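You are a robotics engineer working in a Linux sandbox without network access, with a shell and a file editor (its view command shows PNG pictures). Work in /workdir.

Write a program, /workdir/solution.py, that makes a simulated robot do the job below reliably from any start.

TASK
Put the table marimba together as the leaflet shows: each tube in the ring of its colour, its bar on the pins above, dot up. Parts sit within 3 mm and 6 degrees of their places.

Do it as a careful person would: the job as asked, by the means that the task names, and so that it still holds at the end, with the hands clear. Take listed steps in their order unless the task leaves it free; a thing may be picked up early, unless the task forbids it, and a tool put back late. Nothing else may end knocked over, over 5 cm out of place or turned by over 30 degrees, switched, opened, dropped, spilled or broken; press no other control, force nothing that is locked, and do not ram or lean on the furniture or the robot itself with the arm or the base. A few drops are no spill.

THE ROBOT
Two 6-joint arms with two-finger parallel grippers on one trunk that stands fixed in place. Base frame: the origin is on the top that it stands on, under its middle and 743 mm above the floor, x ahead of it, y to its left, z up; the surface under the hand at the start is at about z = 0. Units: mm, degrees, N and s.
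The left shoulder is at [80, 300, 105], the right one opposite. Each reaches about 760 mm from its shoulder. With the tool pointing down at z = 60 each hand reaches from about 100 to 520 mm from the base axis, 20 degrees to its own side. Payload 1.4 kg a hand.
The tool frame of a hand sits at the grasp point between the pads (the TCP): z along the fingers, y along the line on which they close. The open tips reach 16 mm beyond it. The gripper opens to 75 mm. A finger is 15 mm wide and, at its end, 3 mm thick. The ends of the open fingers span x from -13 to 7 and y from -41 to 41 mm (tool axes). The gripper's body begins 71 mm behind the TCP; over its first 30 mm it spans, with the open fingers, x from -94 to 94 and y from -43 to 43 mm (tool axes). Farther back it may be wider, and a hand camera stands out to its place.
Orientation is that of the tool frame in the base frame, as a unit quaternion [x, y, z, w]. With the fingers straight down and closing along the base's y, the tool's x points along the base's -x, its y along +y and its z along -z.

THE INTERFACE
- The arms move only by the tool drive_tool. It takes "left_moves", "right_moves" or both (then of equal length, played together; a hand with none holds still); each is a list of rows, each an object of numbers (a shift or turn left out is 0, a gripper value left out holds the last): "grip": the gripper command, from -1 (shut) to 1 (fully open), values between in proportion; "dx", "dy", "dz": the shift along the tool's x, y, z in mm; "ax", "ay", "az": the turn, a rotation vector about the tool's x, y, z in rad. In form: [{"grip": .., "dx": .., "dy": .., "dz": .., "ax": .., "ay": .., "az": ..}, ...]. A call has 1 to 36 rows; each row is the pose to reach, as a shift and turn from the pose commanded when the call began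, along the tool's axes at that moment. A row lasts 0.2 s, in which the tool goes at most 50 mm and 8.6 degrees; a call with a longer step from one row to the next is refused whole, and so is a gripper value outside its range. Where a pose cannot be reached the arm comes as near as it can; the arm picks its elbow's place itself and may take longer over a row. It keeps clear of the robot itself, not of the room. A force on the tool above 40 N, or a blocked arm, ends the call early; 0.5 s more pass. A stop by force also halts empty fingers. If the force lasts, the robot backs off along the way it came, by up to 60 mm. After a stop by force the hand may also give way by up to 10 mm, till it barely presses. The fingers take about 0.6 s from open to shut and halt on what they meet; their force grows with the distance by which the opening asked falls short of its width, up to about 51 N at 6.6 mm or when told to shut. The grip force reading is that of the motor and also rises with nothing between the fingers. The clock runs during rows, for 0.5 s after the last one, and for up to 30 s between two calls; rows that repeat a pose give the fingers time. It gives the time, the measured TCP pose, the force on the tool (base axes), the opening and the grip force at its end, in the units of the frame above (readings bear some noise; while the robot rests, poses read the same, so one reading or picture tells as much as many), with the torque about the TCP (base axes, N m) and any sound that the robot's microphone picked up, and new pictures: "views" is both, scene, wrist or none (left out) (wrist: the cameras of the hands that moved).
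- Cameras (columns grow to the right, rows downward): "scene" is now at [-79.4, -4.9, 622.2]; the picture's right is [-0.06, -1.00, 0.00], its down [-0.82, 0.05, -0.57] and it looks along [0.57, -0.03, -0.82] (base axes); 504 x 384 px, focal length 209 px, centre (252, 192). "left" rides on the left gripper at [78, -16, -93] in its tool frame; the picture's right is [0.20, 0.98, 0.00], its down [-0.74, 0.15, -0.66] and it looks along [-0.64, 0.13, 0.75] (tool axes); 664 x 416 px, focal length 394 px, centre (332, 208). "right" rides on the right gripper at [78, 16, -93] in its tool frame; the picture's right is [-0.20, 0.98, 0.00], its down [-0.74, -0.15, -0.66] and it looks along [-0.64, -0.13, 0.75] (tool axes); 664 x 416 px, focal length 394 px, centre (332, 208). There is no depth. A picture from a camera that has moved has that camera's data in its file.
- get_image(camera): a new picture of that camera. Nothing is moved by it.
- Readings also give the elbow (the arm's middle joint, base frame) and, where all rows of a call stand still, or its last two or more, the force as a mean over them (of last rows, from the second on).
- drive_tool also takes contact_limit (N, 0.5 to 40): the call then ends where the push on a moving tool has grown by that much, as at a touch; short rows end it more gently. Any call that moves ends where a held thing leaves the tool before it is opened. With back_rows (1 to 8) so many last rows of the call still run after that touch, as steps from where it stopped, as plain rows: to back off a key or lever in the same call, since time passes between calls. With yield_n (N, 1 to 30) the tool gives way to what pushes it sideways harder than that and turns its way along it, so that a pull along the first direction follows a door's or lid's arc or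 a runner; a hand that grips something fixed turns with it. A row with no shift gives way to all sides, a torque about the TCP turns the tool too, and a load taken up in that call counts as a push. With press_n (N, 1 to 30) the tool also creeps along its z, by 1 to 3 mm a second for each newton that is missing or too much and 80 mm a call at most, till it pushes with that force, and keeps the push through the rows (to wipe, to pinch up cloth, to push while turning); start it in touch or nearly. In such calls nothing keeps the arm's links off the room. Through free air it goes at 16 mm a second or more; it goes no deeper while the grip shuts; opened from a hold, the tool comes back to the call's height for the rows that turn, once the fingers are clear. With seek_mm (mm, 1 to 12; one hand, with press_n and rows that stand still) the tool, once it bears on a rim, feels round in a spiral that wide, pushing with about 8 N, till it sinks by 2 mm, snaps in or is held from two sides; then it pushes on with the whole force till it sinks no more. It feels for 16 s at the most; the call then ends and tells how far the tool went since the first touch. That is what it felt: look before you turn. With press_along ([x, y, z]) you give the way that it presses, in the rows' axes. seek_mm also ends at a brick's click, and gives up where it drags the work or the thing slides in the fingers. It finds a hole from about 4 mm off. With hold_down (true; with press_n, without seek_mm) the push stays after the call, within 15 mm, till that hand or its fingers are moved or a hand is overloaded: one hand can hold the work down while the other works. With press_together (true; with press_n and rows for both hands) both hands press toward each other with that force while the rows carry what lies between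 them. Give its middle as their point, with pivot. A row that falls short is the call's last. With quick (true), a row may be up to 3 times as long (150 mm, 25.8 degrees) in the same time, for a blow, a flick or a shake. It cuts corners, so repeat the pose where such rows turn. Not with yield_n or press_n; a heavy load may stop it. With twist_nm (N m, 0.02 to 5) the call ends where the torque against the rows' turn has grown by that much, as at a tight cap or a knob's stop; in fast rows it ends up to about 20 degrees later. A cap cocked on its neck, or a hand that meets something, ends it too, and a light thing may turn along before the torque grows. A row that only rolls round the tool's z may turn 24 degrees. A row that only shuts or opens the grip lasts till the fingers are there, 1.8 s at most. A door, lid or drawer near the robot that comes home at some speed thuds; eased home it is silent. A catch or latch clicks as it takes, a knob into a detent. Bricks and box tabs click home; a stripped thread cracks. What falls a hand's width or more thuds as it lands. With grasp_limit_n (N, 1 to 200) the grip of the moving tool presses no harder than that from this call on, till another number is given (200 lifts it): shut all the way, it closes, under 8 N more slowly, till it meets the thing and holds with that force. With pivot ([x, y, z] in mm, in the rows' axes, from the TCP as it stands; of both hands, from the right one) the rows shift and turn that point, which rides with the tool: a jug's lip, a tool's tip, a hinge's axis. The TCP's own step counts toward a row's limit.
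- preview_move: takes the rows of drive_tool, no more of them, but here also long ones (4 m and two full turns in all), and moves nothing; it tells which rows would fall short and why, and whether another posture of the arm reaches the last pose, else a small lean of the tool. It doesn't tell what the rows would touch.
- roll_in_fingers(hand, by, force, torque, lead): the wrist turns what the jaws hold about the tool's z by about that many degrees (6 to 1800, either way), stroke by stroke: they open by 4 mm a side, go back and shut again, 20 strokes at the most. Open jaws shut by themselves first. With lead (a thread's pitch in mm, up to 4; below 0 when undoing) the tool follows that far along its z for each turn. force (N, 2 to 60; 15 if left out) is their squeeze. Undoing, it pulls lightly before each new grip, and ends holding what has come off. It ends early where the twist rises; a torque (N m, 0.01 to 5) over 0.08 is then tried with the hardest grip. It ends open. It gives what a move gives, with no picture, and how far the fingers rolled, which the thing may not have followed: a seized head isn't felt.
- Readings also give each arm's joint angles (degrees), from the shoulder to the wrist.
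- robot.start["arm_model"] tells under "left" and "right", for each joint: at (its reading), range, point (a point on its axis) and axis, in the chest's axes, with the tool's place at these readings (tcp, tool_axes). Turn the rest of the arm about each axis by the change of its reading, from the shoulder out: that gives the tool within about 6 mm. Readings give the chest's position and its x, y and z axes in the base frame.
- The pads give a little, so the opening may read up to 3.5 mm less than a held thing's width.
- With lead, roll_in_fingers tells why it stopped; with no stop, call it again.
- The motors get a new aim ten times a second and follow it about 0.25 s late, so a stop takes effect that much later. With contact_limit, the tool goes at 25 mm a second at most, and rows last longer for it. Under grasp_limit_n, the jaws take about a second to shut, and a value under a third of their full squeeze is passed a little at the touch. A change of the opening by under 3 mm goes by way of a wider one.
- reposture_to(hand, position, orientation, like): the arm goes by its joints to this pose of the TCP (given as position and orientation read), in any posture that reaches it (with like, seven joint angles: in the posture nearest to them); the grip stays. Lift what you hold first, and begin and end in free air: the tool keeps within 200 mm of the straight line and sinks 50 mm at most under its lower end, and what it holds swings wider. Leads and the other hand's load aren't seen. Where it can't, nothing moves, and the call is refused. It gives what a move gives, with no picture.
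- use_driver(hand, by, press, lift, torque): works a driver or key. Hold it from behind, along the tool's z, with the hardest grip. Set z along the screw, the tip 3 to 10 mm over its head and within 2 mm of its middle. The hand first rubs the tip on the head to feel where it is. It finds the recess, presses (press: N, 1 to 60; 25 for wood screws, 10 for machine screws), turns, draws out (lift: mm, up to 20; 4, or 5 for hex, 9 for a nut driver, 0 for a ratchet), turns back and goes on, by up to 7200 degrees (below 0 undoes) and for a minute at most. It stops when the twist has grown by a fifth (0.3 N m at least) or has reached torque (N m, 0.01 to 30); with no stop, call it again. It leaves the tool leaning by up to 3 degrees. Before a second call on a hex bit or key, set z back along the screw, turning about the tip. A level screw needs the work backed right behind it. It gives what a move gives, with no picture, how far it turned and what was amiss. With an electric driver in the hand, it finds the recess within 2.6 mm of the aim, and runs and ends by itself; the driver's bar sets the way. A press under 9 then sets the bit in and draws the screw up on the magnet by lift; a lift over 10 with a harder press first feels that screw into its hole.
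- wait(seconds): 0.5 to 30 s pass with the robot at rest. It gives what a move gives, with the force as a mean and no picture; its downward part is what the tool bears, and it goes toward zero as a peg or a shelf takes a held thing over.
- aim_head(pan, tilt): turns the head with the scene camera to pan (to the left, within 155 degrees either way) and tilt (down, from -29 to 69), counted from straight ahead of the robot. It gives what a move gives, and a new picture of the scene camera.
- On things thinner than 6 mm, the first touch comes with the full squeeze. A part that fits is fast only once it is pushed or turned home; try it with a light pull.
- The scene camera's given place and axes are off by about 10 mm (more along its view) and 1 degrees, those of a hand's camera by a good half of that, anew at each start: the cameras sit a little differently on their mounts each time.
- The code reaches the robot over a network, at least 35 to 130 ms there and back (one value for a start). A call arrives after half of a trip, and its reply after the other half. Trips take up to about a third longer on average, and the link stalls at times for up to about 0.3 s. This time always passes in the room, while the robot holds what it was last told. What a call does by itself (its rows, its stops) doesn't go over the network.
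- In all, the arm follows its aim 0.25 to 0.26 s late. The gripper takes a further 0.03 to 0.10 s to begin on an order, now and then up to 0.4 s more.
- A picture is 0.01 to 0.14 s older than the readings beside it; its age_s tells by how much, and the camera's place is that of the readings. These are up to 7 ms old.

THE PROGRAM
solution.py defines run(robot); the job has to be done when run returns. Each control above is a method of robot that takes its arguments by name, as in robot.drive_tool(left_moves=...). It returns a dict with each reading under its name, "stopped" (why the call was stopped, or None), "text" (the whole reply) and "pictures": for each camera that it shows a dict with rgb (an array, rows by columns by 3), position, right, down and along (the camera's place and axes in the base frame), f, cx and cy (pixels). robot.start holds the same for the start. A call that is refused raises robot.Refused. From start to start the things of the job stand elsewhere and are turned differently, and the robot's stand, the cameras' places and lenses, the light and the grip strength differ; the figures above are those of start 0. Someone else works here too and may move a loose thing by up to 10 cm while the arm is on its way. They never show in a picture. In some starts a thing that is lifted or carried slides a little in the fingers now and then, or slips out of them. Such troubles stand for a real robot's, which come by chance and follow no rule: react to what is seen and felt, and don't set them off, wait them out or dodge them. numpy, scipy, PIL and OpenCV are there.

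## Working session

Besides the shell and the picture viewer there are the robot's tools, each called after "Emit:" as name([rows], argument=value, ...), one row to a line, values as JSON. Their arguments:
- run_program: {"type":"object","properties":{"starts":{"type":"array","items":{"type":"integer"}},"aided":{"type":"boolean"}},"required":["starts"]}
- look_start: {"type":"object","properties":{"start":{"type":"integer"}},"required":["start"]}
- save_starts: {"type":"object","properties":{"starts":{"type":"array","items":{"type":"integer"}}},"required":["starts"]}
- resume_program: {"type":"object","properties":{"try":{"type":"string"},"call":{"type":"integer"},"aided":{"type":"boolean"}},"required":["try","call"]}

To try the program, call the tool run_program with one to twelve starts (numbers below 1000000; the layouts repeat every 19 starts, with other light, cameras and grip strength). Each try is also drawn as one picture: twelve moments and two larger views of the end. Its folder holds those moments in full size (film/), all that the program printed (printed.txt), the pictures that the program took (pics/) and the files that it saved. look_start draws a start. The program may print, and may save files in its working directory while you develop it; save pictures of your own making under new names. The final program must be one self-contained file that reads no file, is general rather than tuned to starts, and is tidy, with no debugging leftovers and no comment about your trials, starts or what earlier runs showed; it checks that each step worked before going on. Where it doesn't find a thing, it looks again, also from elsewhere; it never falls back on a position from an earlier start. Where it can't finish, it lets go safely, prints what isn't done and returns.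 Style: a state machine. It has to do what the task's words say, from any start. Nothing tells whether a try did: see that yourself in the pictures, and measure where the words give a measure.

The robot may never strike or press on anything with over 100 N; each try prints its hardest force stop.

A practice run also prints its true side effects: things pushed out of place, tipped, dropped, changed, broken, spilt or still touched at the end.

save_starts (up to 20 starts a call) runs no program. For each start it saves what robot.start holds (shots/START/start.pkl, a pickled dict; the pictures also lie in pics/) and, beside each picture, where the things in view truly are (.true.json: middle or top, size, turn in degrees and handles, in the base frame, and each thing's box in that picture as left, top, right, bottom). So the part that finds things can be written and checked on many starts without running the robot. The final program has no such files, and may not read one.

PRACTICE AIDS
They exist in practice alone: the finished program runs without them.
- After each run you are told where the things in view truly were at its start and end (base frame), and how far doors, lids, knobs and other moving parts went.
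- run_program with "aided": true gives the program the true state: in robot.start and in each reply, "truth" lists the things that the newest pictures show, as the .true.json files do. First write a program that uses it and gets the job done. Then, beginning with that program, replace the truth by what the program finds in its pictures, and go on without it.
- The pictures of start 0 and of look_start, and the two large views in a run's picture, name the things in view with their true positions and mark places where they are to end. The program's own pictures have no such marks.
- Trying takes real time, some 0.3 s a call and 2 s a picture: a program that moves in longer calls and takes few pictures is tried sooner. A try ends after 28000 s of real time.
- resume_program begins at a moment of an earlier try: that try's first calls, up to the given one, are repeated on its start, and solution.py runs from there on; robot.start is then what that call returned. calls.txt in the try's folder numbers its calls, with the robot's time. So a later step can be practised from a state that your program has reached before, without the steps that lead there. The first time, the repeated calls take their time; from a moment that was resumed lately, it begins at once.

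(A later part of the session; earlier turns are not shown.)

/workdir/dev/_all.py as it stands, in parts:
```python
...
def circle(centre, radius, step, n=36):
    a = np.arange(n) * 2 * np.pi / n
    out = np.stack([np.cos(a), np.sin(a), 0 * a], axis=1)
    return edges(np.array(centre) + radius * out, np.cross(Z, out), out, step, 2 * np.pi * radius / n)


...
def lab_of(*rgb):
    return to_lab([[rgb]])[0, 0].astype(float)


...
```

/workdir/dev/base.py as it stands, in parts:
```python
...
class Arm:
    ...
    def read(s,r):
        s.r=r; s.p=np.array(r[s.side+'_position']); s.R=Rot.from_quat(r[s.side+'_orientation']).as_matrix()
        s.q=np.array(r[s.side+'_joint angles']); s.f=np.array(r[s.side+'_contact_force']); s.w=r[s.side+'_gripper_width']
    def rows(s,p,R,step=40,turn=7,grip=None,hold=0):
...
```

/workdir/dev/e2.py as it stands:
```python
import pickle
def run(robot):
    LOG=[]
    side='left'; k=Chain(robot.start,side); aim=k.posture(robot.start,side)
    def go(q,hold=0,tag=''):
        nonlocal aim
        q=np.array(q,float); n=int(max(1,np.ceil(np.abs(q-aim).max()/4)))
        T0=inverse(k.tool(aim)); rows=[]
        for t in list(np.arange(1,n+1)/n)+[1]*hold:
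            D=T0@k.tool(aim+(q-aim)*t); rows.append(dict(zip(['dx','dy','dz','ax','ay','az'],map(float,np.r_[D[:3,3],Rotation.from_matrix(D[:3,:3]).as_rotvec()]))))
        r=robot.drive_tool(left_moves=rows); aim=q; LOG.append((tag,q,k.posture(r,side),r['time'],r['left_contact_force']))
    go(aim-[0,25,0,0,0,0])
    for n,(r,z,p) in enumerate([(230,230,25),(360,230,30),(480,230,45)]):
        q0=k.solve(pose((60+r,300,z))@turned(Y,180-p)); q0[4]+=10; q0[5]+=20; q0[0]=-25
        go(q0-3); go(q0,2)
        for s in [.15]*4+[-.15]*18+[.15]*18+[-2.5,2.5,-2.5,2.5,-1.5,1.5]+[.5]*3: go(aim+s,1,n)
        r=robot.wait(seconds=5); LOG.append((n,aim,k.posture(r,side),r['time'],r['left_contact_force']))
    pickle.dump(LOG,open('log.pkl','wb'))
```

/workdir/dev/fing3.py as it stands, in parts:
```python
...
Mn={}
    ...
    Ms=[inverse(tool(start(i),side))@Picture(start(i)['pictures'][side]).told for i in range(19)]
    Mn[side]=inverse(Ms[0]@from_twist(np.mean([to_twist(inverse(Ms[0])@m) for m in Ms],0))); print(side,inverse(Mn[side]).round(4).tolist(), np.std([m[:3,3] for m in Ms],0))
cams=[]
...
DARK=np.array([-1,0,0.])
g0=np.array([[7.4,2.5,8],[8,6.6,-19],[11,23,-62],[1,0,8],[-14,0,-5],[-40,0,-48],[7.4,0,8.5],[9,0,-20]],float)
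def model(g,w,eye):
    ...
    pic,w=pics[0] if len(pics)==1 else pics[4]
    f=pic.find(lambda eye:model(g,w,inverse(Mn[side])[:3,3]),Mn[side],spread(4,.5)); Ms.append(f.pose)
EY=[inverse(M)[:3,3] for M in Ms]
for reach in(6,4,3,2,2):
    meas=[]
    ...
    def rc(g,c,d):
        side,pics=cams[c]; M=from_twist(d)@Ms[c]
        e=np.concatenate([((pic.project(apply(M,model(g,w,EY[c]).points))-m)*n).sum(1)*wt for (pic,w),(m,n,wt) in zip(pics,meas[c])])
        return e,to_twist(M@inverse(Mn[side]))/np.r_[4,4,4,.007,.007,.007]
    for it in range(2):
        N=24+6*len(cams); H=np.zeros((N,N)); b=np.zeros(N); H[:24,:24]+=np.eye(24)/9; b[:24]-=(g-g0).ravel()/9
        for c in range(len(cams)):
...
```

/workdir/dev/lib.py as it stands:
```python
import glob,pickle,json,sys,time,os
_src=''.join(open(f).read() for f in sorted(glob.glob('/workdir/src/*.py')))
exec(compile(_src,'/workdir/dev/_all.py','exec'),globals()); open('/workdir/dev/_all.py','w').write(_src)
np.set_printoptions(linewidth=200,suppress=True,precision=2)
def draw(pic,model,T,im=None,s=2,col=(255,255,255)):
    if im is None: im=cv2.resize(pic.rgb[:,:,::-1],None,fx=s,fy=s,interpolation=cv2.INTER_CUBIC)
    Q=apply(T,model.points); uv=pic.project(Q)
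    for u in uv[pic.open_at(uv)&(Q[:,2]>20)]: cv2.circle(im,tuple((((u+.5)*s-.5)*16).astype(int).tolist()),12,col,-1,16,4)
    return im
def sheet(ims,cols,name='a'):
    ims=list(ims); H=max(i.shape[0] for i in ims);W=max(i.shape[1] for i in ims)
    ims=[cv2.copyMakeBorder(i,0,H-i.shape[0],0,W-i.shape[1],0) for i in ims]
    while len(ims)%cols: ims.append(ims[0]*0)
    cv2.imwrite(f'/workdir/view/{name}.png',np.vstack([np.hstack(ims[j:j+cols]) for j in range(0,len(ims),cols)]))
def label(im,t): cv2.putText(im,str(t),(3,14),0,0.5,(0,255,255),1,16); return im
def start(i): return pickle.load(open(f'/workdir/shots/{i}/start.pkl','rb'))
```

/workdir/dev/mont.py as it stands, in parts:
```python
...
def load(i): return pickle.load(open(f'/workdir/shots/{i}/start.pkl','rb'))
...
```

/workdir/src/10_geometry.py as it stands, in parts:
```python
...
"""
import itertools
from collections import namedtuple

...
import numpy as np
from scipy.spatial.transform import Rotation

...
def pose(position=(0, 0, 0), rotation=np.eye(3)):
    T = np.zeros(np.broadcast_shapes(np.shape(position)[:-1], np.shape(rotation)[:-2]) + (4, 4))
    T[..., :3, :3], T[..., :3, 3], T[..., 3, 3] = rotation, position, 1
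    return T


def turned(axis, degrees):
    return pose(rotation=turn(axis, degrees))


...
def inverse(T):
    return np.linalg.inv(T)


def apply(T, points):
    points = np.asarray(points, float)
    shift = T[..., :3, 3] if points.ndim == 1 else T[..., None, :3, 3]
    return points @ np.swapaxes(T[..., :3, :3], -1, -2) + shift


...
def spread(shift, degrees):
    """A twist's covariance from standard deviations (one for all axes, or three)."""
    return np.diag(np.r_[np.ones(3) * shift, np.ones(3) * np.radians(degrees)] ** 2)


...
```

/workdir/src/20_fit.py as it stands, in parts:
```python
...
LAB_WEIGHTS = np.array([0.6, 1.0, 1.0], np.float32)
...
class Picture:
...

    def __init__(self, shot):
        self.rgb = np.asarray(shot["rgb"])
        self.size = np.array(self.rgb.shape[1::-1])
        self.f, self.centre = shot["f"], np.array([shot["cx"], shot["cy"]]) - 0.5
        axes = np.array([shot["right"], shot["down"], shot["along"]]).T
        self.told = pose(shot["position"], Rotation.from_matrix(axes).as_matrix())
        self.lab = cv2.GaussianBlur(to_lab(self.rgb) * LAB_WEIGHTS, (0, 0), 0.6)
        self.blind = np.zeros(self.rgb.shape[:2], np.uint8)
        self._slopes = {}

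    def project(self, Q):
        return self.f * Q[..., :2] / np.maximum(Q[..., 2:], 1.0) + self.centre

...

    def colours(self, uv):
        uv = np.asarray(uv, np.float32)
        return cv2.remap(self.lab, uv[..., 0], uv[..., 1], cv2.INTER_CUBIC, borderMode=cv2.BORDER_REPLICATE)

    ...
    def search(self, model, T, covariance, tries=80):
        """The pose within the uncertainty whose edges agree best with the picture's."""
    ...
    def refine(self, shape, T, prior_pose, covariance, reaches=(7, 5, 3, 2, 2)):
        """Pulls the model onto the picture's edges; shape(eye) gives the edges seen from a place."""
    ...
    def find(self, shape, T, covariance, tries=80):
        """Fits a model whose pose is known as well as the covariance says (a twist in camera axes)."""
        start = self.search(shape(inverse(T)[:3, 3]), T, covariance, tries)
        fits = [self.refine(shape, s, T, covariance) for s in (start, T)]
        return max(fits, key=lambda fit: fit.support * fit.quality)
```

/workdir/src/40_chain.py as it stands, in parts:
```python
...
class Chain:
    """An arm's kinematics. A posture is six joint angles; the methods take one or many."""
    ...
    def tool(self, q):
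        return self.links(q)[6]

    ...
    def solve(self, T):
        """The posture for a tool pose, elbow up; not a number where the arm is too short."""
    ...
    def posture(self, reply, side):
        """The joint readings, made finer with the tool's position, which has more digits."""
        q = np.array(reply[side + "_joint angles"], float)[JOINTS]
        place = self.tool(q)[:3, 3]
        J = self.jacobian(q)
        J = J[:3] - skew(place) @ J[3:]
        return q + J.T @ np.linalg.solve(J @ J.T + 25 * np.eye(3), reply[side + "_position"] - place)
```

Emit:
run_program(starts=[13,37])

```text
start 13: the program crashed; ended at 4 s after 3 calls; force stops 0; side effects: none; picture: runs/008_start13/film.png
truly, at the start (base frame, mm): marimba frame middle [247.0, 30.0, 81.0], turned -9.0 degrees; red-collared tube middle [365.0, 400.0, 53.0], turned 86.0 degrees; red-dotted bar middle [535.0, -109.0, 8.0], turned 115.0 degrees; orange-collared tube middle [425.0, -266.0, 47.0], turned -131.0 degrees; orange-dotted bar middle [330.0, 210.0, 8.0], turned -78.0 degrees; yellow-collared tube middle [220.0, 337.0, 40.0], turned -40.0 degrees; yellow-dotted bar middle [228.0, -559.0, 8.0], turned 59.0 degrees; green-collared tube middle [289.0, 336.0, 35.0], turned 23.0 degrees; green-dotted bar middle [239.0, -240.0, 8.0], turned -7.0 degrees; blue-dotted bar middle [240.0, 491.0, 8.0], turned -57.0 degrees; leaflet middle [602.0, 269.0, 133.0], turned -99.0 degrees; beeswax tin lid middle [660.0, -240.0, 27.0], turned -90.0 degrees; beeswax tin middle [660.0, -240.0, 15.0], turned -90.0 degrees; marimba mallet middle [640.0, -420.0, 11.0], turned -86.0 degrees
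truly, at the end (base frame, mm): marimba frame middle [247.0, 30.0, 81.0], turned -9.0 degrees; red-collared tube middle [365.0, 400.0, 53.0], turned 86.0 degrees; red-dotted bar middle [535.0, -109.0, 8.0], turned 115.0 degrees; orange-collared tube middle [425.0, -266.0, 47.0], turned -131.0 degrees; orange-dotted bar middle [330.0, 210.0, 8.0], turned -78.0 degrees; yellow-collared tube middle [220.0, 337.0, 40.0], turned -40.0 degrees; yellow-dotted bar middle [228.0, -559.0, 8.0], turned 59.0 degrees; green-collared tube middle [289.0, 336.0, 35.0], turned 23.0 degrees; green-dotted bar middle [239.0, -240.0, 8.0], turned -7.0 degrees; blue-dotted bar middle [240.0, 491.0, 8.0], turned -57.0 degrees; beeswax tin lid middle [660.0, -240.0, 27.0], turned -90.0 degrees; beeswax tin middle [660.0, -240.0, 15.0], turned -90.0 degrees; marimba mallet middle [640.0, -420.0, 11.0], turned -86.0 degrees; leaflet middle [602.0, 269.0, 133.0], turned -99.0 degrees
Traceback (most recent call last):
  File "solution.py", line 235, in run
    go(q0-3); go(q0,2)
              ~~^^^^^^
  File "solution.py", line 231, in go
    r=robot.drive_tool(left_moves=rows); aim=q; LOG.append((tag,q,k.posture(r,side),r['time'],r['left_contact_force']))
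Refused: row 1 steps farther than a row can; nothing moved

start 37: the program crashed; ended at 4 s after 3 calls; force stops 0; side effects: none; picture: runs/008_start37/film.png
truly, at the start (base frame, mm): marimba frame middle [320.0, -10.0, 81.0], turned -2.0 degrees; red-collared tube middle [265.0, 365.0, 53.0], turned -106.0 degrees; red-dotted bar middle [387.0, -203.0, 8.0], turned 110.0 degrees; orange-collared tube middle [377.0, -449.0, 47.0], turned 74.0 degrees; orange-dotted bar middle [173.0, 183.0, 8.0], turned 113.0 degrees; yellow-collared tube middle [346.0, 402.0, 40.0], turned 73.0 degrees; yellow-dotted bar middle [233.0, -365.0, 8.0], turned 104.0 degrees; green-collared tube middle [452.0, 464.0, 35.0], turned -80.0 degrees; green-dotted bar middle [292.0, -523.0, 8.0], turned -87.0 degrees; blue-collared tube middle [253.0, -192.0, 31.0], turned -23.0 degrees; blue-dotted bar middle [433.0, 252.0, 8.0], turned -80.0 degrees; leaflet middle [654.0, 297.0, 133.0], turned -89.0 degrees; beeswax tin lid middle [660.0, -240.0, 27.0], turned -90.0 degrees; beeswax tin middle [660.0, -240.0, 15.0], turned -90.0 degrees; marimba mallet middle [640.0, -420.0, 11.0], turned -86.0 degrees; marimba mallet middle [640.0, -470.0, 11.0], turned -95.0 degrees
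truly, at the end (base frame, mm): marimba frame middle [320.0, -10.0, 81.0], turned -2.0 degrees; red-collared tube middle [265.0, 365.0, 53.0], turned -106.0 degrees; red-dotted bar middle [387.0, -203.0, 8.0], turned 110.0 degrees; orange-collared tube middle [377.0, -449.0, 47.0], turned 74.0 degrees; orange-dotted bar middle [173.0, 183.0, 8.0], turned 113.0 degrees; yellow-collared tube middle [346.0, 402.0, 40.0], turned 73.0 degrees; yellow-dotted bar middle [233.0, -365.0, 8.0], turned 104.0 degrees; green-collared tube middle [452.0, 464.0, 35.0], turned -80.0 degrees; green-dotted bar middle [292.0, -523.0, 8.0], turned -87.0 degrees; blue-collared tube middle [253.0, -192.0, 31.0], turned -23.0 degrees; blue-dotted bar middle [433.0, 252.0, 8.0], turned -80.0 degrees; beeswax tin lid middle [660.0, -240.0, 27.0], turned -90.0 degrees; beeswax tin middle [660.0, -240.0, 15.0], turned -90.0 degrees; marimba mallet middle [640.0, -420.0, 11.0], turned -86.0 degrees; marimba mallet middle [640.0, -470.0, 11.0], turned -95.0 degrees; leaflet middle [654.0, 297.0, 133.0], turned -89.0 degrees
Traceback (most recent call last):
  File "solution.py", line 235, in run
    go(q0-3); go(q0,2)
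              ~~^^^^^^
  File "solution.py", line 231, in go
    r=robot.drive_tool(left_moves=rows); aim=q; LOG.append((tag,q,k.posture(r,side),r['time'],r['left_contact_force']))
Refused: row 1 steps farther than a row can; nothing moved
```

```bash
cd /workdir/dev && sed -i 's|np.abs(q-aim).max()/4|np.abs(q-aim).sum()/(4.5 if np.abs(q-aim).max()>3.1 else 9)|' e2.py && cat ../src/10_geometry.py ../src/40_chain.py e2.py > ../solution.py
```

```text
(no output)
```

Emit:
run_program(starts=[13,37], aided=true)

```text
start 13: the program ran to its end; ended at 178 s after 157 calls; force stops 0; side effects: none; picture: runs/009_start13/film.png
truly, at the start (base frame, mm): marimba frame middle [247.0, 30.0, 81.0], turned -9.0 degrees; red-collared tube middle [365.0, 400.0, 53.0], turned 86.0 degrees; red-dotted bar middle [535.0, -109.0, 8.0], turned 115.0 degrees; orange-collared tube middle [425.0, -266.0, 47.0], turned -131.0 degrees; orange-dotted bar middle [330.0, 210.0, 8.0], turned -78.0 degrees; yellow-collared tube middle [220.0, 337.0, 40.0], turned -40.0 degrees; yellow-dotted bar middle [228.0, -559.0, 8.0], turned 59.0 degrees; green-collared tube middle [289.0, 336.0, 35.0], turned 23.0 degrees; green-dotted bar middle [239.0, -240.0, 8.0], turned -7.0 degrees; blue-dotted bar middle [240.0, 491.0, 8.0], turned -57.0 degrees; leaflet middle [602.0, 269.0, 133.0], turned -99.0 degrees; beeswax tin lid middle [660.0, -240.0, 27.0], turned -90.0 degrees; beeswax tin middle [660.0, -240.0, 15.0], turned -90.0 degrees; marimba mallet middle [640.0, -420.0, 11.0], turned -86.0 degrees
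truly, at the end (base frame, mm): marimba frame middle [247.0, 30.0, 81.0], turned -9.0 degrees; red-collared tube middle [365.0, 400.0, 53.0], turned 86.0 degrees; red-dotted bar middle [535.0, -109.0, 8.0], turned 115.0 degrees; orange-collared tube middle [425.0, -266.0, 47.0], turned -131.0 degrees; orange-dotted bar middle [330.0, 210.0, 8.0], turned -78.0 degrees; yellow-collared tube middle [220.0, 337.0, 40.0], turned -40.0 degrees; yellow-dotted bar middle [228.0, -559.0, 8.0], turned 59.0 degrees; green-collared tube middle [289.0, 336.0, 35.0], turned 23.0 degrees; green-dotted bar middle [239.0, -240.0, 8.0], turned -7.0 degrees; leaflet middle [602.0, 269.0, 133.0], turned -99.0 degrees; beeswax tin lid middle [660.0, -240.0, 27.0], turned -90.0 degrees; beeswax tin middle [660.0, -240.0, 15.0], turned -90.0 degrees; marimba mallet middle [640.0, -420.0, 11.0], turned -86.0 degrees

start 37: the program ran to its end; ended at 183 s after 157 calls; force stops 0; side effects: none; picture: runs/009_start37/film.png
truly, at the start (base frame, mm): marimba frame middle [320.0, -10.0, 81.0], turned -2.0 degrees; red-collared tube middle [265.0, 365.0, 53.0], turned -106.0 degrees; red-dotted bar middle [387.0, -203.0, 8.0], turned 110.0 degrees; orange-collared tube middle [377.0, -449.0, 47.0], turned 74.0 degrees; orange-dotted bar middle [173.0, 183.0, 8.0], turned 113.0 degrees; yellow-collared tube middle [346.0, 402.0, 40.0], turned 73.0 degrees; yellow-dotted bar middle [233.0, -365.0, 8.0], turned 104.0 degrees; green-collared tube middle [452.0, 464.0, 35.0], turned -80.0 degrees; green-dotted bar middle [292.0, -523.0, 8.0], turned -87.0 degrees; blue-collared tube middle [253.0, -192.0, 31.0], turned -23.0 degrees; blue-dotted bar middle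 [433.0, 252.0, 8.0], turned -80.0 degrees; leaflet middle [654.0, 297.0, 133.0], turned -89.0 degrees; beeswax tin lid middle [660.0, -240.0, 27.0], turned -90.0 degrees; beeswax tin middle [660.0, -240.0, 15.0], turned -90.0 degrees; marimba mallet middle [640.0, -420.0, 11.0], turned -86.0 degrees; marimba mallet middle [640.0, -470.0, 11.0], turned -95.0 degrees
truly, at the end (base frame, mm): marimba frame middle [320.0, -10.0, 81.0], turned -2.0 degrees; red-collared tube middle [265.0, 365.0, 53.0], turned -106.0 degrees; red-dotted bar middle [387.0, -203.0, 8.0], turned 110.0 degrees; orange-collared tube middle [377.0, -449.0, 47.0], turned 74.0 degrees; orange-dotted bar middle [173.0, 183.0, 8.0], turned 113.0 degrees; yellow-collared tube middle [346.0, 402.0, 40.0], turned 73.0 degrees; yellow-dotted bar middle [233.0, -365.0, 8.0], turned 104.0 degrees; green-collared tube middle [452.0, 464.0, 35.0], turned -80.0 degrees; green-dotted bar middle [292.0, -523.0, 8.0], turned -87.0 degrees; blue-collared tube middle [253.0, -192.0, 31.0], turned -23.0 degrees; blue-dotted bar middle [433.0, 252.0, 8.0], turned -80.0 degrees; leaflet middle [654.0, 297.0, 133.0], turned -89.0 degrees; beeswax tin lid middle [660.0, -240.0, 27.0], turned -90.0 degrees; beeswax tin middle [660.0, -240.0, 15.0], turned -90.0 degrees; marimba mallet middle [640.0, -420.0, 11.0], turned -86.0 degrees; marimba mallet middle [640.0, -470.0, 11.0], turned -95.0 degrees
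```

```bash
cd /workdir/dev && cat > plot.py <<'E'
import numpy as np,cv2
def plot(series,w=230,h=200,title=''):
    im=np.full((h,w,3),255,np.uint8); P=np.vstack(series); lo,hi=P.min(0),P.max(0); hi=np.maximum(hi,lo+1e-6)
    for s,c in zip(series,[(200,0,0),(0,0,200),(0,150,0),(0,0,0)]*5):
        u=((np.asarray(s)-lo)/(hi-lo)*[w-20,-(h-40)]+[10,h-10]).astype(np.int32)
        cv2.polylines(im,[u],False,c,1,16)
        for p in u: cv2.circle(im,tuple(p.tolist()),2,c,-1)
    cv2.putText(im,f'{title} y {lo[1]:.2f}..{hi[1]:.2f}',(3,14),0,.42,(0,0,0),1,16); return im
E
cat > f1.py <<'E'
from lib import *
from plot import plot
Ls=[pickle.load(open(f'/workdir/runs/009_start{s}/log.pkl','rb')) for s in(13,37)]
ims=[]
for n in range(3):
    E=[[e for e in L if e[0]==n] for L in Ls]
    for j in range(6):
        ims.append(plot([np.array([(e[1][j],e[2][j]) for e in e_[:40]])-e_[0][1][j] for e_ in E],title=f'p{n} j{j}'))
    for e_ in E:
        print(n,'lag after big moves'); print(np.array([e[1]-e[2] for e in e_[40:]]).T)
sheet(ims,6)
E
python f1.py
```

```text
0 lag after big moves
[[-0.2   0.6  -0.39  0.51  0.22  0.61  0.22  0.33  0.21  0.21]
 [-0.2   0.5  -0.83  0.32 -0.63  0.68  0.72  0.41  0.2   0.21]
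 [-0.57  0.84 -0.09  0.85 -0.24  0.74  0.26  0.64  0.64  0.55]
 [-0.56  0.55 -0.75  0.24 -0.51  0.26  0.35  0.24  0.34  0.35]
 [-0.31  0.49 -0.32  0.68 -0.03  0.38  0.27  0.37  0.18  0.18]
 [-0.23  0.67 -0.23  0.78 -0.03  0.87  0.28  0.38  0.28  0.18]]
0 lag after big moves
[[-0.38  0.2  -0.3   0.09 -0.29  0.02  0.2   0.01 -0.07 -0.1 ]
 [-0.56  0.33 -0.49  0.11 -0.48  0.4   0.42  0.22  0.22  0.22]
 [-0.34  0.76 -0.03  0.66 -0.56  0.25  0.17  0.27  0.25  0.18]
 [-0.78  0.23 -0.75  0.44 -0.48  0.44  0.74  0.55  0.43  0.46]
 [-0.22  0.29 -0.31  0.2  -0.52  0.18  0.49  0.18  0.17  0.09]
 [-0.62  0.38 -0.52  0.18 -0.42  0.18  0.18  0.08 -0.02 -0.02]]
1 lag after big moves
[[-0.39  0.22 -0.21  0.49  0.21  0.39  0.3   0.39  0.23  0.14]
 [-0.91  0.73 -0.87  0.91 -0.66  0.75  0.64  0.83  0.5   0.43]
 [-0.39  0.65  0.32  0.23 -1.    0.23  0.5   0.11  0.43  0.43]
 [-0.73  0.08 -0.85  0.77  0.13  0.64  0.52  0.54  0.28  0.26]
 [-0.51  0.28 -0.11  0.59  0.18  0.2   0.09  0.39  0.28  0.27]
 [-0.62  0.08 -0.02  0.58  0.19  0.48  0.39  0.68  0.29  0.29]]
1 lag after big moves
[[-0.22  0.09 -0.2   0.2  -0.2   0.29  0.2   0.27  0.34  0.32]
 [-1.09  0.85 -0.76  0.86 -0.47  0.94  0.72  0.65  0.54  0.54]
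 [-0.21 -0.07 -0.71  0.22 -0.89  0.04  0.21  0.42  0.51  0.42]
 [-0.76  0.75 -0.68  0.54 -0.35  0.47  0.46  0.35  0.34  0.35]
 [-0.2   0.4  -0.21  0.39 -0.41  0.5   0.29  0.41  0.48  0.49]
 [-0.32  0.29 -0.21  0.39 -0.21  0.38  0.18  0.28  0.29  0.29]]
2 lag after big moves
[[-0.    0.68  0.02  0.42 -0.37  0.42  0.3   0.24  0.19  0.15]
 [-1.11  0.77 -0.76  1.57  0.09  0.6   0.97  0.7   0.9   0.89]
 [-0.79 -0.07 -0.39 -0.63 -1.69 -0.19 -0.08 -0.    0.12  0.02]
 [-0.38  1.04 -0.46  0.99  0.02  0.41  0.83  0.7   0.92  0.93]
 [-0.21  0.7  -0.02  0.68 -0.12  0.48  0.59  0.27  0.39  0.37]
 [-0.21  0.49 -0.31  0.39 -0.21  0.59  0.39  0.39  0.29  0.29]]
2 lag after big moves
[[-0.1   0.17 -0.22  0.11 -0.19  0.22  0.27  0.09  0.11  0.06]
 [-0.83  0.33 -1.37  0.29 -1.05  0.41  0.58  0.61  0.74  0.72]
 [-0.13  0.52 -0.19  0.29 -0.14  0.18  0.59  0.1   0.   -0.1 ]
 [-0.37  0.34 -0.67  0.54 -0.57  0.91  0.34  0.63  0.72  0.73]
 [-0.21  0.3  -0.5   0.19 -0.21  0.28  0.4   0.09  0.19  0.11]
 [-0.31  0.19 -0.31  0.19 -0.31  0.39  0.29  0.39  0.39  0.29]]
```

View /workdir/view/a.png

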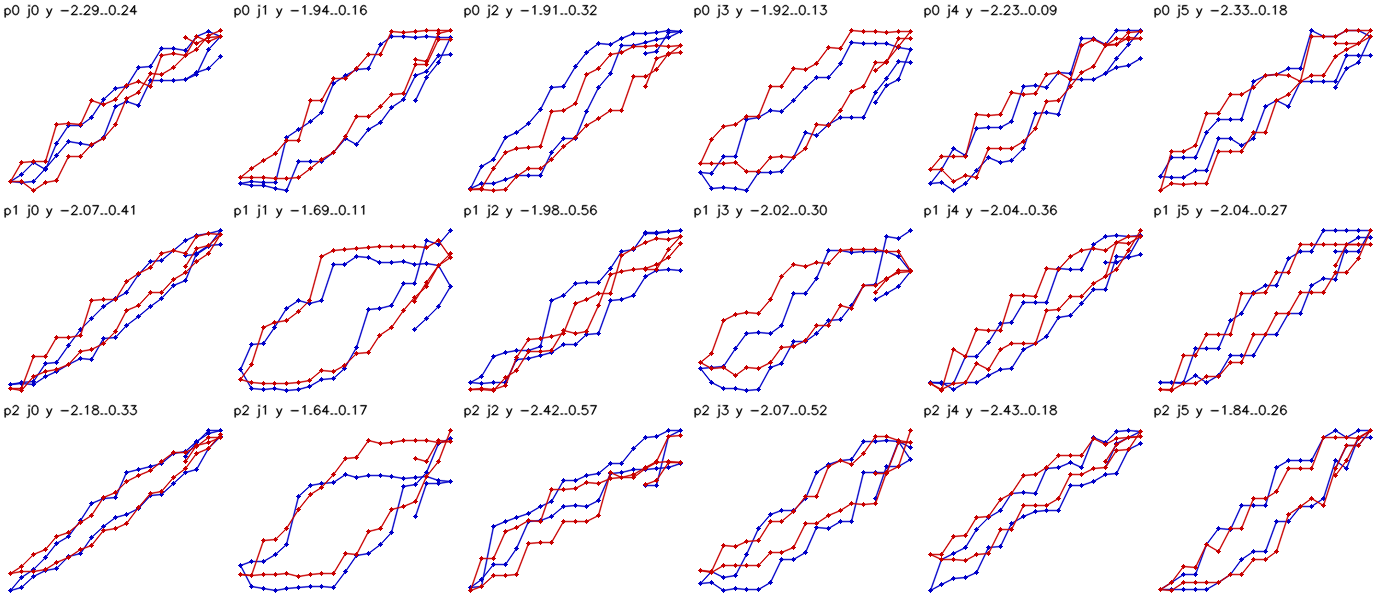

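```bash
cd /workdir/dev && python - <<'E'
from lib import *
Ls=[pickle.load(open(f'/workdir/runs/009_start{s}/log.pkl','rb')) for s in(13,37)]
E=[[e for e in L if e[0]==0] for L in Ls]
for i in range(1,30):
    print(i,*[np.round(e[i][2]-e[i-1][2],2) for e in E],round(E[0][i][3]-E[0][i-1][3],2),E[0][i][4])
E
head -c 1500 ../runs/009_start13/calls.txt
```

```text
1 [0.08 0.3  0.02 0.21 0.21 0.3 ] [-0.1  -0.02  0.4   0.12  0.   -0.  ] 0.9 [-1.2, 0.1, 0.5]
2 [0.39 0.19 0.27 0.07 0.21 0.1 ] [ 0.1   0.36  0.05  0.19  0.11 -0.  ] 1.0 [-0.4, 0.0, 1.6]
3 [0.2  0.33 0.02 0.39 0.2  0.4 ] [ 0.01  0.04  0.13  0.19 -0.01  0.2 ] 0.9 [-0.3, -0.2, -0.3]
4 [ 0.08 -0.01  0.02  0.02  0.01  0.1 ] [-0.07 -0.   -0.01 -0.01 -0.02  0.  ] 1.0 [0.0, -0.1, 0.1]
5 [-0.08  0.01 -0.03  0.06 -0.01  0.01] [ 0.08  0.01  0.   -0.01  0.01 -0.  ] 1.0 [0.5, 0.4, -0.1]
6 [-0.21 -0.01 -0.01 -0.   -0.19 -0.1 ] [-0.3  -0.02 -0.    0.02 -0.1  -0.1 ] 0.9 [1.2, 1.0, 0.7]
7 [0.02 0.   0.   0.   0.08 0.  ] [ 0.02 -0.01 -0.01 -0.    0.08  0.  ] 1.0 [1.0, 0.3, 1.2]
8 [ 0.    0.   -0.08  0.02 -0.    0.1 ] [-0.02  0.01 -0.07  0.02 -0.08 -0.01] 0.9 [0.0, -0.4, -0.1]
9 [-0.28 -0.1  -0.08 -0.28 -0.51 -0.6 ] [-0.5  -0.3  -0.03 -0.23 -0.5  -0.7 ] 1.0 [0.6, -1.3, -0.4]
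10 [-0.02 -0.31  0.01 -0.18  0.02 -0.01] [ 0.09 -0.   -0.19  0.01  0.11  0.1 ] 0.9 [0.8, -0.4, 0.5]
11 [-0.29 -0.02 -0.12 -0.   -0.21 -0.1 ] [-0.06 -0.19 -0.09 -0.2  -0.03  0.01] 1.0 [0.4, -1.0, 0.0]
12 [-0.03 -0.08 -0.2  -0.12  0.02 -0.  ] [-0.23 -0.13 -0.41 -0.08 -0.28 -0.01] 1.0 [0.1, -0.7, -0.5]
13 [-0.18 -0.1  -0.27 -0.18 -0.01 -0.1 ] [-0.07 -0.   -0.09  0.01 -0.02 -0.2 ] 0.9 [0.5, -0.6, -0.5]
14 [-0.28 -0.38 -0.02 -0.14 -0.51 -0.59] [ 0.06 -0.29 -0.02 -0.23  0.03 -0.11] 1.0 [0.6, 0.8, 0.1]
15 [-0.13 -0.12 -0.3   0.02 -0.08 -0.01] [-0.38  0.01 -0.49  0.   -0.31  0.  ] 0.9 [0.3, -0.4, 0.4]
16 [ 0.   -0.11 -0.2  -0.1  -0.    0.  ] [ 0.02 -0.53 -0.01 -0.38 -0.01 -0.3 ] 1.0 [0.0, -0.4, -0.7]
17 [-0.28 -0.1  -0.12 -0.02 -0.02 -0.19] [-0.01 -0.   -0.01 -0.    0.01 -0.  ] 0.9 [0.2, 0.1, 0.4]
18 [-0.41 -0.59 -0.07 -0.48 -0.39 -0.4 ] [-0.59 -0.16 -0.07 -0.1  -0.61 -0.5 ] 1.0 [0.7, -1.8, 0.2]
19 [ 0.1  -0.01 -0.31 -0.    0.1   0.  ] [-0.   -0.09 -0.22 -0.02  0.   -0.1 ] 0.9 [0.0, -0.1, -0.5]
20 [-0.19  0.02 -0.09 -0.21 -0.31  0.  ] [-0.   -0.1  -0.27 -0.17  0.   -0.  ] 1.0 [0.0, -0.6, 0.7]
21 [-0.1  -0.02 -0.3   0.01 -0.2  -0.3 ] [-0.3  -0.12 -0.02 -0.3  -0.2  -0.6 ] 0.9 [-0.2, 0.2, -1.0]
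22 [-0.01 -0.04  0.06 -0.2   0.01 -0.  ] [-0.01 -0.01 -0.01  0.    0.    0.1 ] 1.0 [0.5, -0.9, 0.0]
23 [ 0.01 -0.    0.01  0.01 -0.11  0.  ] [-0.13 -0.   -0.   -0.   -0.18 -0.01] 1.0 [0.3, 0.8, 0.2]
24 [ 0.2  -0.04  0.04 -0.02  0.1   0.1 ] [ 0.12 -0.    0.    0.    0.09  0.  ] 0.9 [0.4, -0.7, 1.9]
25 [ 0.22 -0.01  0.07 -0.02  0.19  0.  ] [ 0.03 -0.    0.19 -0.11 -0.02  0.01] 1.0 [-0.3, 0.1, 0.3]
26 [ 0.22  0.37 -0.    0.22  0.19  0.5 ] [ 0.38  0.01  0.11 -0.    0.42  0.5 ] 0.9 [-0.1, 0.5, -0.8]
27 [-0.03 -0.01  0.    0.01 -0.08 -0.01] [ 0.    0.12 -0.01  0.17 -0.    0.  ] 1.0 [0.1, 0.8, 0.3]
28 [-0.04  0.01  0.32  0.    0.03 -0.11] [ 0.19  0.12  0.13  0.02  0.   -0.  ] 0.9 [0.1, -0.4, -0.1]
29 [0.12 0.12 0.2  0.19 0.18 0.1 ] [ 0.1   0.09  0.18 -0.    0.1   0.3 ] 1.0 [-0.2, -0.1, 0.7]
1 1.8 s drive_tool
2 6.6 s drive_tool
3 7.9 s drive_tool
4 8.9 s drive_tool
5 9.8 s drive_tool
6 10.8 s drive_tool
7 11.7 s drive_tool
8 12.7 s drive_tool
9 13.7 s drive_tool
10 14.6 s drive_tool
11 15.6 s drive_tool
12 16.5 s drive_tool
13 17.5 s drive_tool
14 18.4 s drive_tool
15 19.4 s drive_tool
16 20.4 s drive_tool
17 21.3 s drive_tool
18 22.3 s drive_tool
19 23.2 s drive_tool
20 24.2 s drive_tool
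21 25.1 s drive_tool
22 26.1 s drive_tool
23 27.0 s drive_tool
24 28.0 s drive_tool
25 28.9 s drive_tool
26 29.9 s drive_tool
27 30.9 s drive_tool
28 31.8 s drive_tool
29 32.8 s drive_tool
30 33.7 s drive_tool
31 34.7 s drive_tool
32 35.6 s drive_tool
33 36.6 s drive_tool
34 37.6 s drive_tool
35 38.5 s drive_tool
36 39.5 s drive_tool
37 40.4 s drive_tool
38 41.4 s drive_tool
39 42.4 s drive_tool
40 43.3 s drive_tool
41 44.3 s drive_tool
42 45.2 s drive_tool
43 46.2 s drive_tool
44 47.3 s drive_tool
45 48.5 s drive_tool
46 49.7 s drive_tool
47 50.8 s drive_tool
48 51.8 s drive_tool
49 52.7 s drive_tool
50 53.7 s drive_tool
51 54.6 s drive_tool
52 55.6 s drive_tool
53 61.2 s wait
54 64.9 s drive_tool
55 66.3 s drive_tool
56 67.3 s drive_tool
57 68.3 s drive_tool
58 69.3 s drive_tool
59 70.2 s drive_tool
60 71.2 s drive_tool
61 72.2 s drive_tool
62 73.1 s drive_tool
63 74.1 s drive_tool
64 75.0 s drive_tool
65 76.0 s drive_tool
66 76.9 s drive_tool
67 77.9 s drive_tool
68 78.8 s drive_tool
69 79.8 s drive_tool
70 80.8 s drive_tool
71 81.7 s drive_tool
72 82.8 s drive_tool
73 83.8 
```

```bash
cd /workdir/dev && cat > e3.py <<'E'
import pickle
def run(robot):
    LOG=[]; rng=np.random.default_rng(0)
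    side='left'; k=Chain(robot.start,side); aim=k.posture(robot.start,side)
    def path(Q,tag=''):
        nonlocal aim
        T0=inverse(k.tool(aim)); rows=[]
        for q in Q:
            D=T0@k.tool(q); rows.append(dict(zip(['dx','dy','dz','ax','ay','az'],map(float,np.r_[D[:3,3],Rotation.from_matrix(D[:3,:3]).as_rotvec()]))))
        r=robot.drive_tool(left_moves=rows); aim=q; LOG.append((tag,q,k.posture(r,side),r['time']))
    def ramp(a,b,n): return [a+(b-a)*t for t in np.arange(1,n+1)/n]
    def go(q): path(ramp(aim,q,int(np.ceil(np.abs(q-aim).sum()/4.5))))
    go(aim-[0,25,0,0,0,0])
    s=np.array([1,1,1,-1,1,-1.])
    for n,(r,z,p) in enumerate([(260,230,25),(440,220,40)]):
        q0=k.solve(pose((60+r,300,z))@turned(Y,180-p)); q0[4]+=10; q0[5]+=20; q0[0]=-25
        go(q0)
        for name,prof in dict(A=[1,0,0],B=[1.6,1.2,.8,.4,0,0],C=list(2*(1-np.arange(1,11)/10)**2),D=list(2*(1-np.arange(1,21)/20)),
                E=[-1.5,1.3,-1.15,1,-.9,.8,-.7,.6,-.5,.4,-.3,.2,-.1,0],F=np.repeat([-1.2,1,-.85,.7,-.6,.5,-.4,.3,-.2,.1,0],2),
                G=list(2*np.clip(1-np.arange(1,17)/8,0,1)+.6*(-1)**np.arange(16)*np.clip((15-np.arange(16))/8,0,1))).items():
            for i in range(7):
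                q=q0+rng.uniform(-.5,.5,6); b=q-2*s
                path(ramp(aim,b,3)+[b]+[q-s*v for v in prof],(n,name))
    pickle.dump(LOG,open('log.pkl','wb'))
    for tag in dict.fromkeys(e[0] for e in LOG if e[0]):
        E=[e for e in LOG if e[0]==tag]; lag=np.array([(e[1]-e[2])*s for e in E]); d=np.array([k.tool(e[2])[:3,3]-k.tool(e[1])[:3,3] for e in E])
        print(tag,lag.mean(0).round(2),lag.std(0,ddof=1).round(2),d.std(0,ddof=1).round(2))
E
cat ../src/10_geometry.py ../src/40_chain.py e3.py > ../solution.py
```

```text
(no output)
```

Emit:
run_program(starts=[13], aided=true)

```text
start 13: the program ran to its end; ended at 399 s after 101 calls; force stops 0; side effects: none; picture: runs/010_start13/film.png
truly, at the start (base frame, mm): marimba frame middle [247.0, 30.0, 81.0], turned -9.0 degrees; red-collared tube middle [365.0, 400.0, 53.0], turned 86.0 degrees; red-dotted bar middle [535.0, -109.0, 8.0], turned 115.0 degrees; orange-collared tube middle [425.0, -266.0, 47.0], turned -131.0 degrees; orange-dotted bar middle [330.0, 210.0, 8.0], turned -78.0 degrees; yellow-collared tube middle [220.0, 337.0, 40.0], turned -40.0 degrees; yellow-dotted bar middle [228.0, -559.0, 8.0], turned 59.0 degrees; green-collared tube middle [289.0, 336.0, 35.0], turned 23.0 degrees; green-dotted bar middle [239.0, -240.0, 8.0], turned -7.0 degrees; blue-dotted bar middle [240.0, 491.0, 8.0], turned -57.0 degrees; leaflet middle [602.0, 269.0, 133.0], turned -99.0 degrees; beeswax tin lid middle [660.0, -240.0, 27.0], turned -90.0 degrees; beeswax tin middle [660.0, -240.0, 15.0], turned -90.0 degrees; marimba mallet middle [640.0, -420.0, 11.0], turned -86.0 degrees
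truly, at the end (base frame, mm): marimba frame middle [247.0, 30.0, 81.0], turned -9.0 degrees; red-collared tube middle [365.0, 400.0, 53.0], turned 86.0 degrees; red-dotted bar middle [535.0, -109.0, 8.0], turned 115.0 degrees; orange-collared tube middle [425.0, -266.0, 47.0], turned -131.0 degrees; orange-dotted bar middle [330.0, 210.0, 8.0], turned -78.0 degrees; yellow-collared tube middle [220.0, 337.0, 40.0], turned -40.0 degrees; yellow-dotted bar middle [228.0, -559.0, 8.0], turned 59.0 degrees; green-collared tube middle [289.0, 336.0, 35.0], turned 23.0 degrees; green-dotted bar middle [239.0, -240.0, 8.0], turned -7.0 degrees; blue-dotted bar middle [240.0, 491.0, 8.0], turned -57.0 degrees; beeswax tin lid middle [660.0, -240.0, 27.0], turned -90.0 degrees; beeswax tin middle [660.0, -240.0, 15.0], turned -90.0 degrees; leaflet middle [602.0, 269.0, 133.0], turned -99.0 degrees; marimba mallet middle [640.0, -420.0, 11.0], turned -86.0 degrees
(0, 'A') [0.25 0.43 0.55 0.48 0.42 0.42] [0.23 0.14 0.22 0.2  0.21 0.2 ] [0.85 0.5  0.84]
(0, 'B') [0.27 0.31 0.56 0.46 0.43 0.38] [0.14 0.17 0.1  0.08 0.13 0.16] [0.49 0.6  0.72]
(0, 'C') [0.26 0.36 0.37 0.41 0.41 0.4 ] [0.15 0.26 0.26 0.16 0.17 0.13] [0.59 0.39 0.94]
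(0, 'D') [0.27 0.37 0.38 0.39 0.41 0.5 ] [0.14 0.15 0.25 0.13 0.17 0.19] [0.37 0.53 0.77]
(0, 'E') [-0.03  0.12 -0.3  -0.05  0.07  0.  ] [0.17 0.24 0.28 0.24 0.11 0.19] [0.77 0.78 0.67]
(0, 'F') [ 0.02 -0.04 -0.19 -0.03  0.11 -0.1 ] [0.14 0.09 0.21 0.14 0.1  0.06] [0.88 0.56 0.87]
(0, 'G') [ 0.16  0.05 -0.04  0.03  0.19 -0.07] [0.12 0.12 0.29 0.2  0.1  0.1 ] [0.53 0.47 1.07]
(1, 'A') [0.24 0.92 0.38 0.46 0.4  0.35] [0.12 0.08 0.56 0.56 0.08 0.14] [1.05 0.53 2.41]
(1, 'B') [0.22 0.75 0.28 0.38 0.44 0.47] [0.09 0.18 0.28 0.25 0.11 0.11] [0.73 0.49 0.79]
(1, 'C') [0.23 0.53 0.25 0.21 0.41 0.39] [0.09 0.08 0.3  0.25 0.12 0.14] [0.47 0.41 1.29]
(1, 'D') [0.26 0.64 0.11 0.22 0.44 0.44] [0.15 0.21 0.22 0.18 0.13 0.09] [0.6  0.76 0.89]
(1, 'E') [-0.02 -0.1   0.07  0.09  0.06  0.08] [0.11 0.19 0.34 0.26 0.08 0.1 ] [0.81 0.95 1.63]
(1, 'F') [-0.02 -0.14 -0.12 -0.06  0.1   0.04] [0.07 0.25 0.28 0.28 0.15 0.1 ] [0.71 0.57 1.39]
(1, 'G') [0.02 0.09 0.14 0.15 0.1  0.11] [0.06 0.17 0.32 0.18 0.08 0.12] [0.71 0.31 1.56]
```

```bash
cd /workdir && python - <<'E'
s=open('src/20_fit.py').read()
s=s.replace('''    def __init__(self, shot):
        self.rgb = np.asarray(shot["rgb"])''','''    def __init__(self, shot):
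        self.shot, self.rgb = shot, np.asarray(shot["rgb"])''')
s=s.replace('''    def colours(self, uv):''','''    def covered(self, T, hulls, border=3):
        """The mask of convex solids, each given by its corners."""
        mask = np.zeros_like(self.blind)
        for corners in hulls:
            uv = np.clip(self.project(apply(T, corners)), -5000, 5000)
            cv2.fillConvexPoly(mask, cv2.convexHull(np.round(uv).astype(np.int32)), 1)
        return cv2.dilate(mask, np.ones((2 * border + 1,) * 2, np.uint8))

    def but(self, blind=None, lab=None):
        """A copy that is blind in more places, or has other colours."""
        other = copy.copy(self)
        other.blind = self.blind if blind is None else self.blind | blind
        other.lab = self.lab if lab is None else lab.astype(np.float32)
        other._slopes = {}
        return other

    def colours(self, uv):''')
s=s.replace("self.shot, self.rgb = shot, np.asarray","self.rgb = np.asarray")
open('src/20_fit.py','w').write(s)
s=open('src/10_geometry.py').read()
s=s.replace("import itertools\n","import copy\nimport itertools\n").replace("from scipy.spatial","from scipy.linalg import block_diag\nfrom scipy.spatial")
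open('src/10_geometry.py','w').write(s)
E
cd dev && python - <<'E'
s=open('fing3.py').read()
s=s.replace("g0=np.array([[7.4,2.5,8],[8,6.6,-19],[11,23,-62],[1,0,8],[-14,0,-5],[-40,0,-48],[7.4,0,8.5],[9,0,-20]],float)",
"g0=np.array([[6.9,3.1,11.7],[7.2,7.5,-15.4],[7.3,26.3,-60.6],[-3.5,0,13.1],[-16.4,0,-1.9],[-49.7,2.3,-39.1],[7.2,0,12.1],[7.1,0.7,-20]],float)")
s=s.replace("f=pic.find(lambda eye:model(g,w,inverse(Mn[side])[:3,3]),Mn[side],spread(4,.5)); Ms.append(f.pose)",
"""m=model(g,w,inverse(Mn[side])[:3,3]); d=np.linalg.norm(pic.lab-lab_of(62,60,64)*LAB_WEIGHTS,axis=2)
    T=pic.but(lab=np.clip(d,6,18)[...,None]*X*2).search(m,Mn[side],spread(5,.3),300)
    f=pic.refine(lambda e:m._replace(step=m.step*0),T,Mn[side],spread(5,.3)); Ms.append(f.pose); print(round(f.quality,2),end=' ')""")
s=s.replace("np.r_[4,4,4,.007,.007,.007]","np.r_[4,4,4,.006,.006,.006]").replace("np.eye(24)/9","np.eye(24)/25").replace("ravel()/9","ravel()/25")
s=s.replace("print(side,inverse(Mn[side]).round(4).tolist(), np.std([m[:3,3] for m in Ms],0))","Mn[side]=inverse(pose((77.5,-16 if side=='left' else 16,-93),inverse(Mn[side])[:3,:3]))")
s=s.replace("for reach in(6,4,3,2,2):","for reach in(4,3,2,2,2,2):")
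open('fing3.py','w').write(s)
E
time python fing3.py
```

```text
0.97 0.98 0.88 0.92 0.98 0.99 0.99 0.99 0.96 0.98 1.0 0.95 0.98 0.99 1.0 0.97 1.0 1.0 1.0 0.98 0.98 0.99 1.0 0.96 0.99 1.0 1.0 0.96 0.98 0.99 0.97 0.91 1.0 0.93 0.98 0.98 1.0 0.99 4 [[6.0, 2.8, 14.9], [6.2, 7.5, -12.6], [6.3, 27.9, -61.5], [-4.4, 0.0, 14.9], [-17.4, 0.0, 0.6], [-52.7, 2.5, -38.4], [6.2, -0.4, 14.1], [5.0, 0.7, -20.2]] 0.09961201259894811
3 [[5.9, 3.0, 14.3], [6.2, 7.5, -12.6], [6.2, 27.4, -60.1], [-4.9, 0.0, 14.5], [-17.5, 0.1, 0.6], [-51.8, 2.4, -37.2], [6.0, -0.5, 14.6], [5.1, 0.8, -20.0]] 0.08988287033968848
2 [[5.9, 3.0, 14.0], [6.1, 7.5, -12.6], [6.2, 27.4, -59.9], [-5.2, 0.1, 14.4], [-17.5, 0.1, 0.7], [-51.5, 2.4, -36.8], [6.3, -0.5, 14.5], [5.6, 0.9, -20.0]] 0.08896409543277249
2 [[5.9, 3.0, 14.1], [6.1, 7.5, -12.6], [6.1, 27.5, -60.1], [-5.0, 0.1, 14.5], [-17.5, 0.1, 0.7], [-51.8, 2.4, -37.0], [6.3, -0.5, 14.4], [5.9, 0.9, -20.0]] 0.08273598919229888
2 [[5.9, 3.0, 14.0], [6.1, 7.6, -12.6], [6.1, 27.5, -60.1], [-5.0, 0.1, 14.5], [-17.5, 0.1, 0.7], [-51.9, 2.4, -37.1], [6.4, -0.5, 14.3], [5.9, 0.9, -20.0]] 0.08653307637468823
2 [[5.9, 3.0, 14.1], [6.1, 7.6, -12.5], [6.1, 27.5, -60.1], [-5.0, 0.1, 14.5], [-17.5, 0.1, 0.7], [-51.8, 2.4, -37.0], [6.3, -0.6, 14.4], [6.0, 0.9, -20.0]] 0.08417105114161941
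[[ 3.25 -1.89  9.05  0.23  0.34 -0.11]
 [ 3.86 -0.96  5.51 -0.05 -0.09 -0.5 ]
 [ 3.63 -1.7  -1.89  0.53 -0.24  0.21]
 [-4.1  -2.95 -2.19 -0.04 -0.15  0.26]]
[-0.33 -0.    0.31  0.   -0.06 -0.12] [3.56 3.3  6.24 0.24 0.18 0.29]
real	0m50.412s
user	0m48.837s
sys	0m1.345s
```

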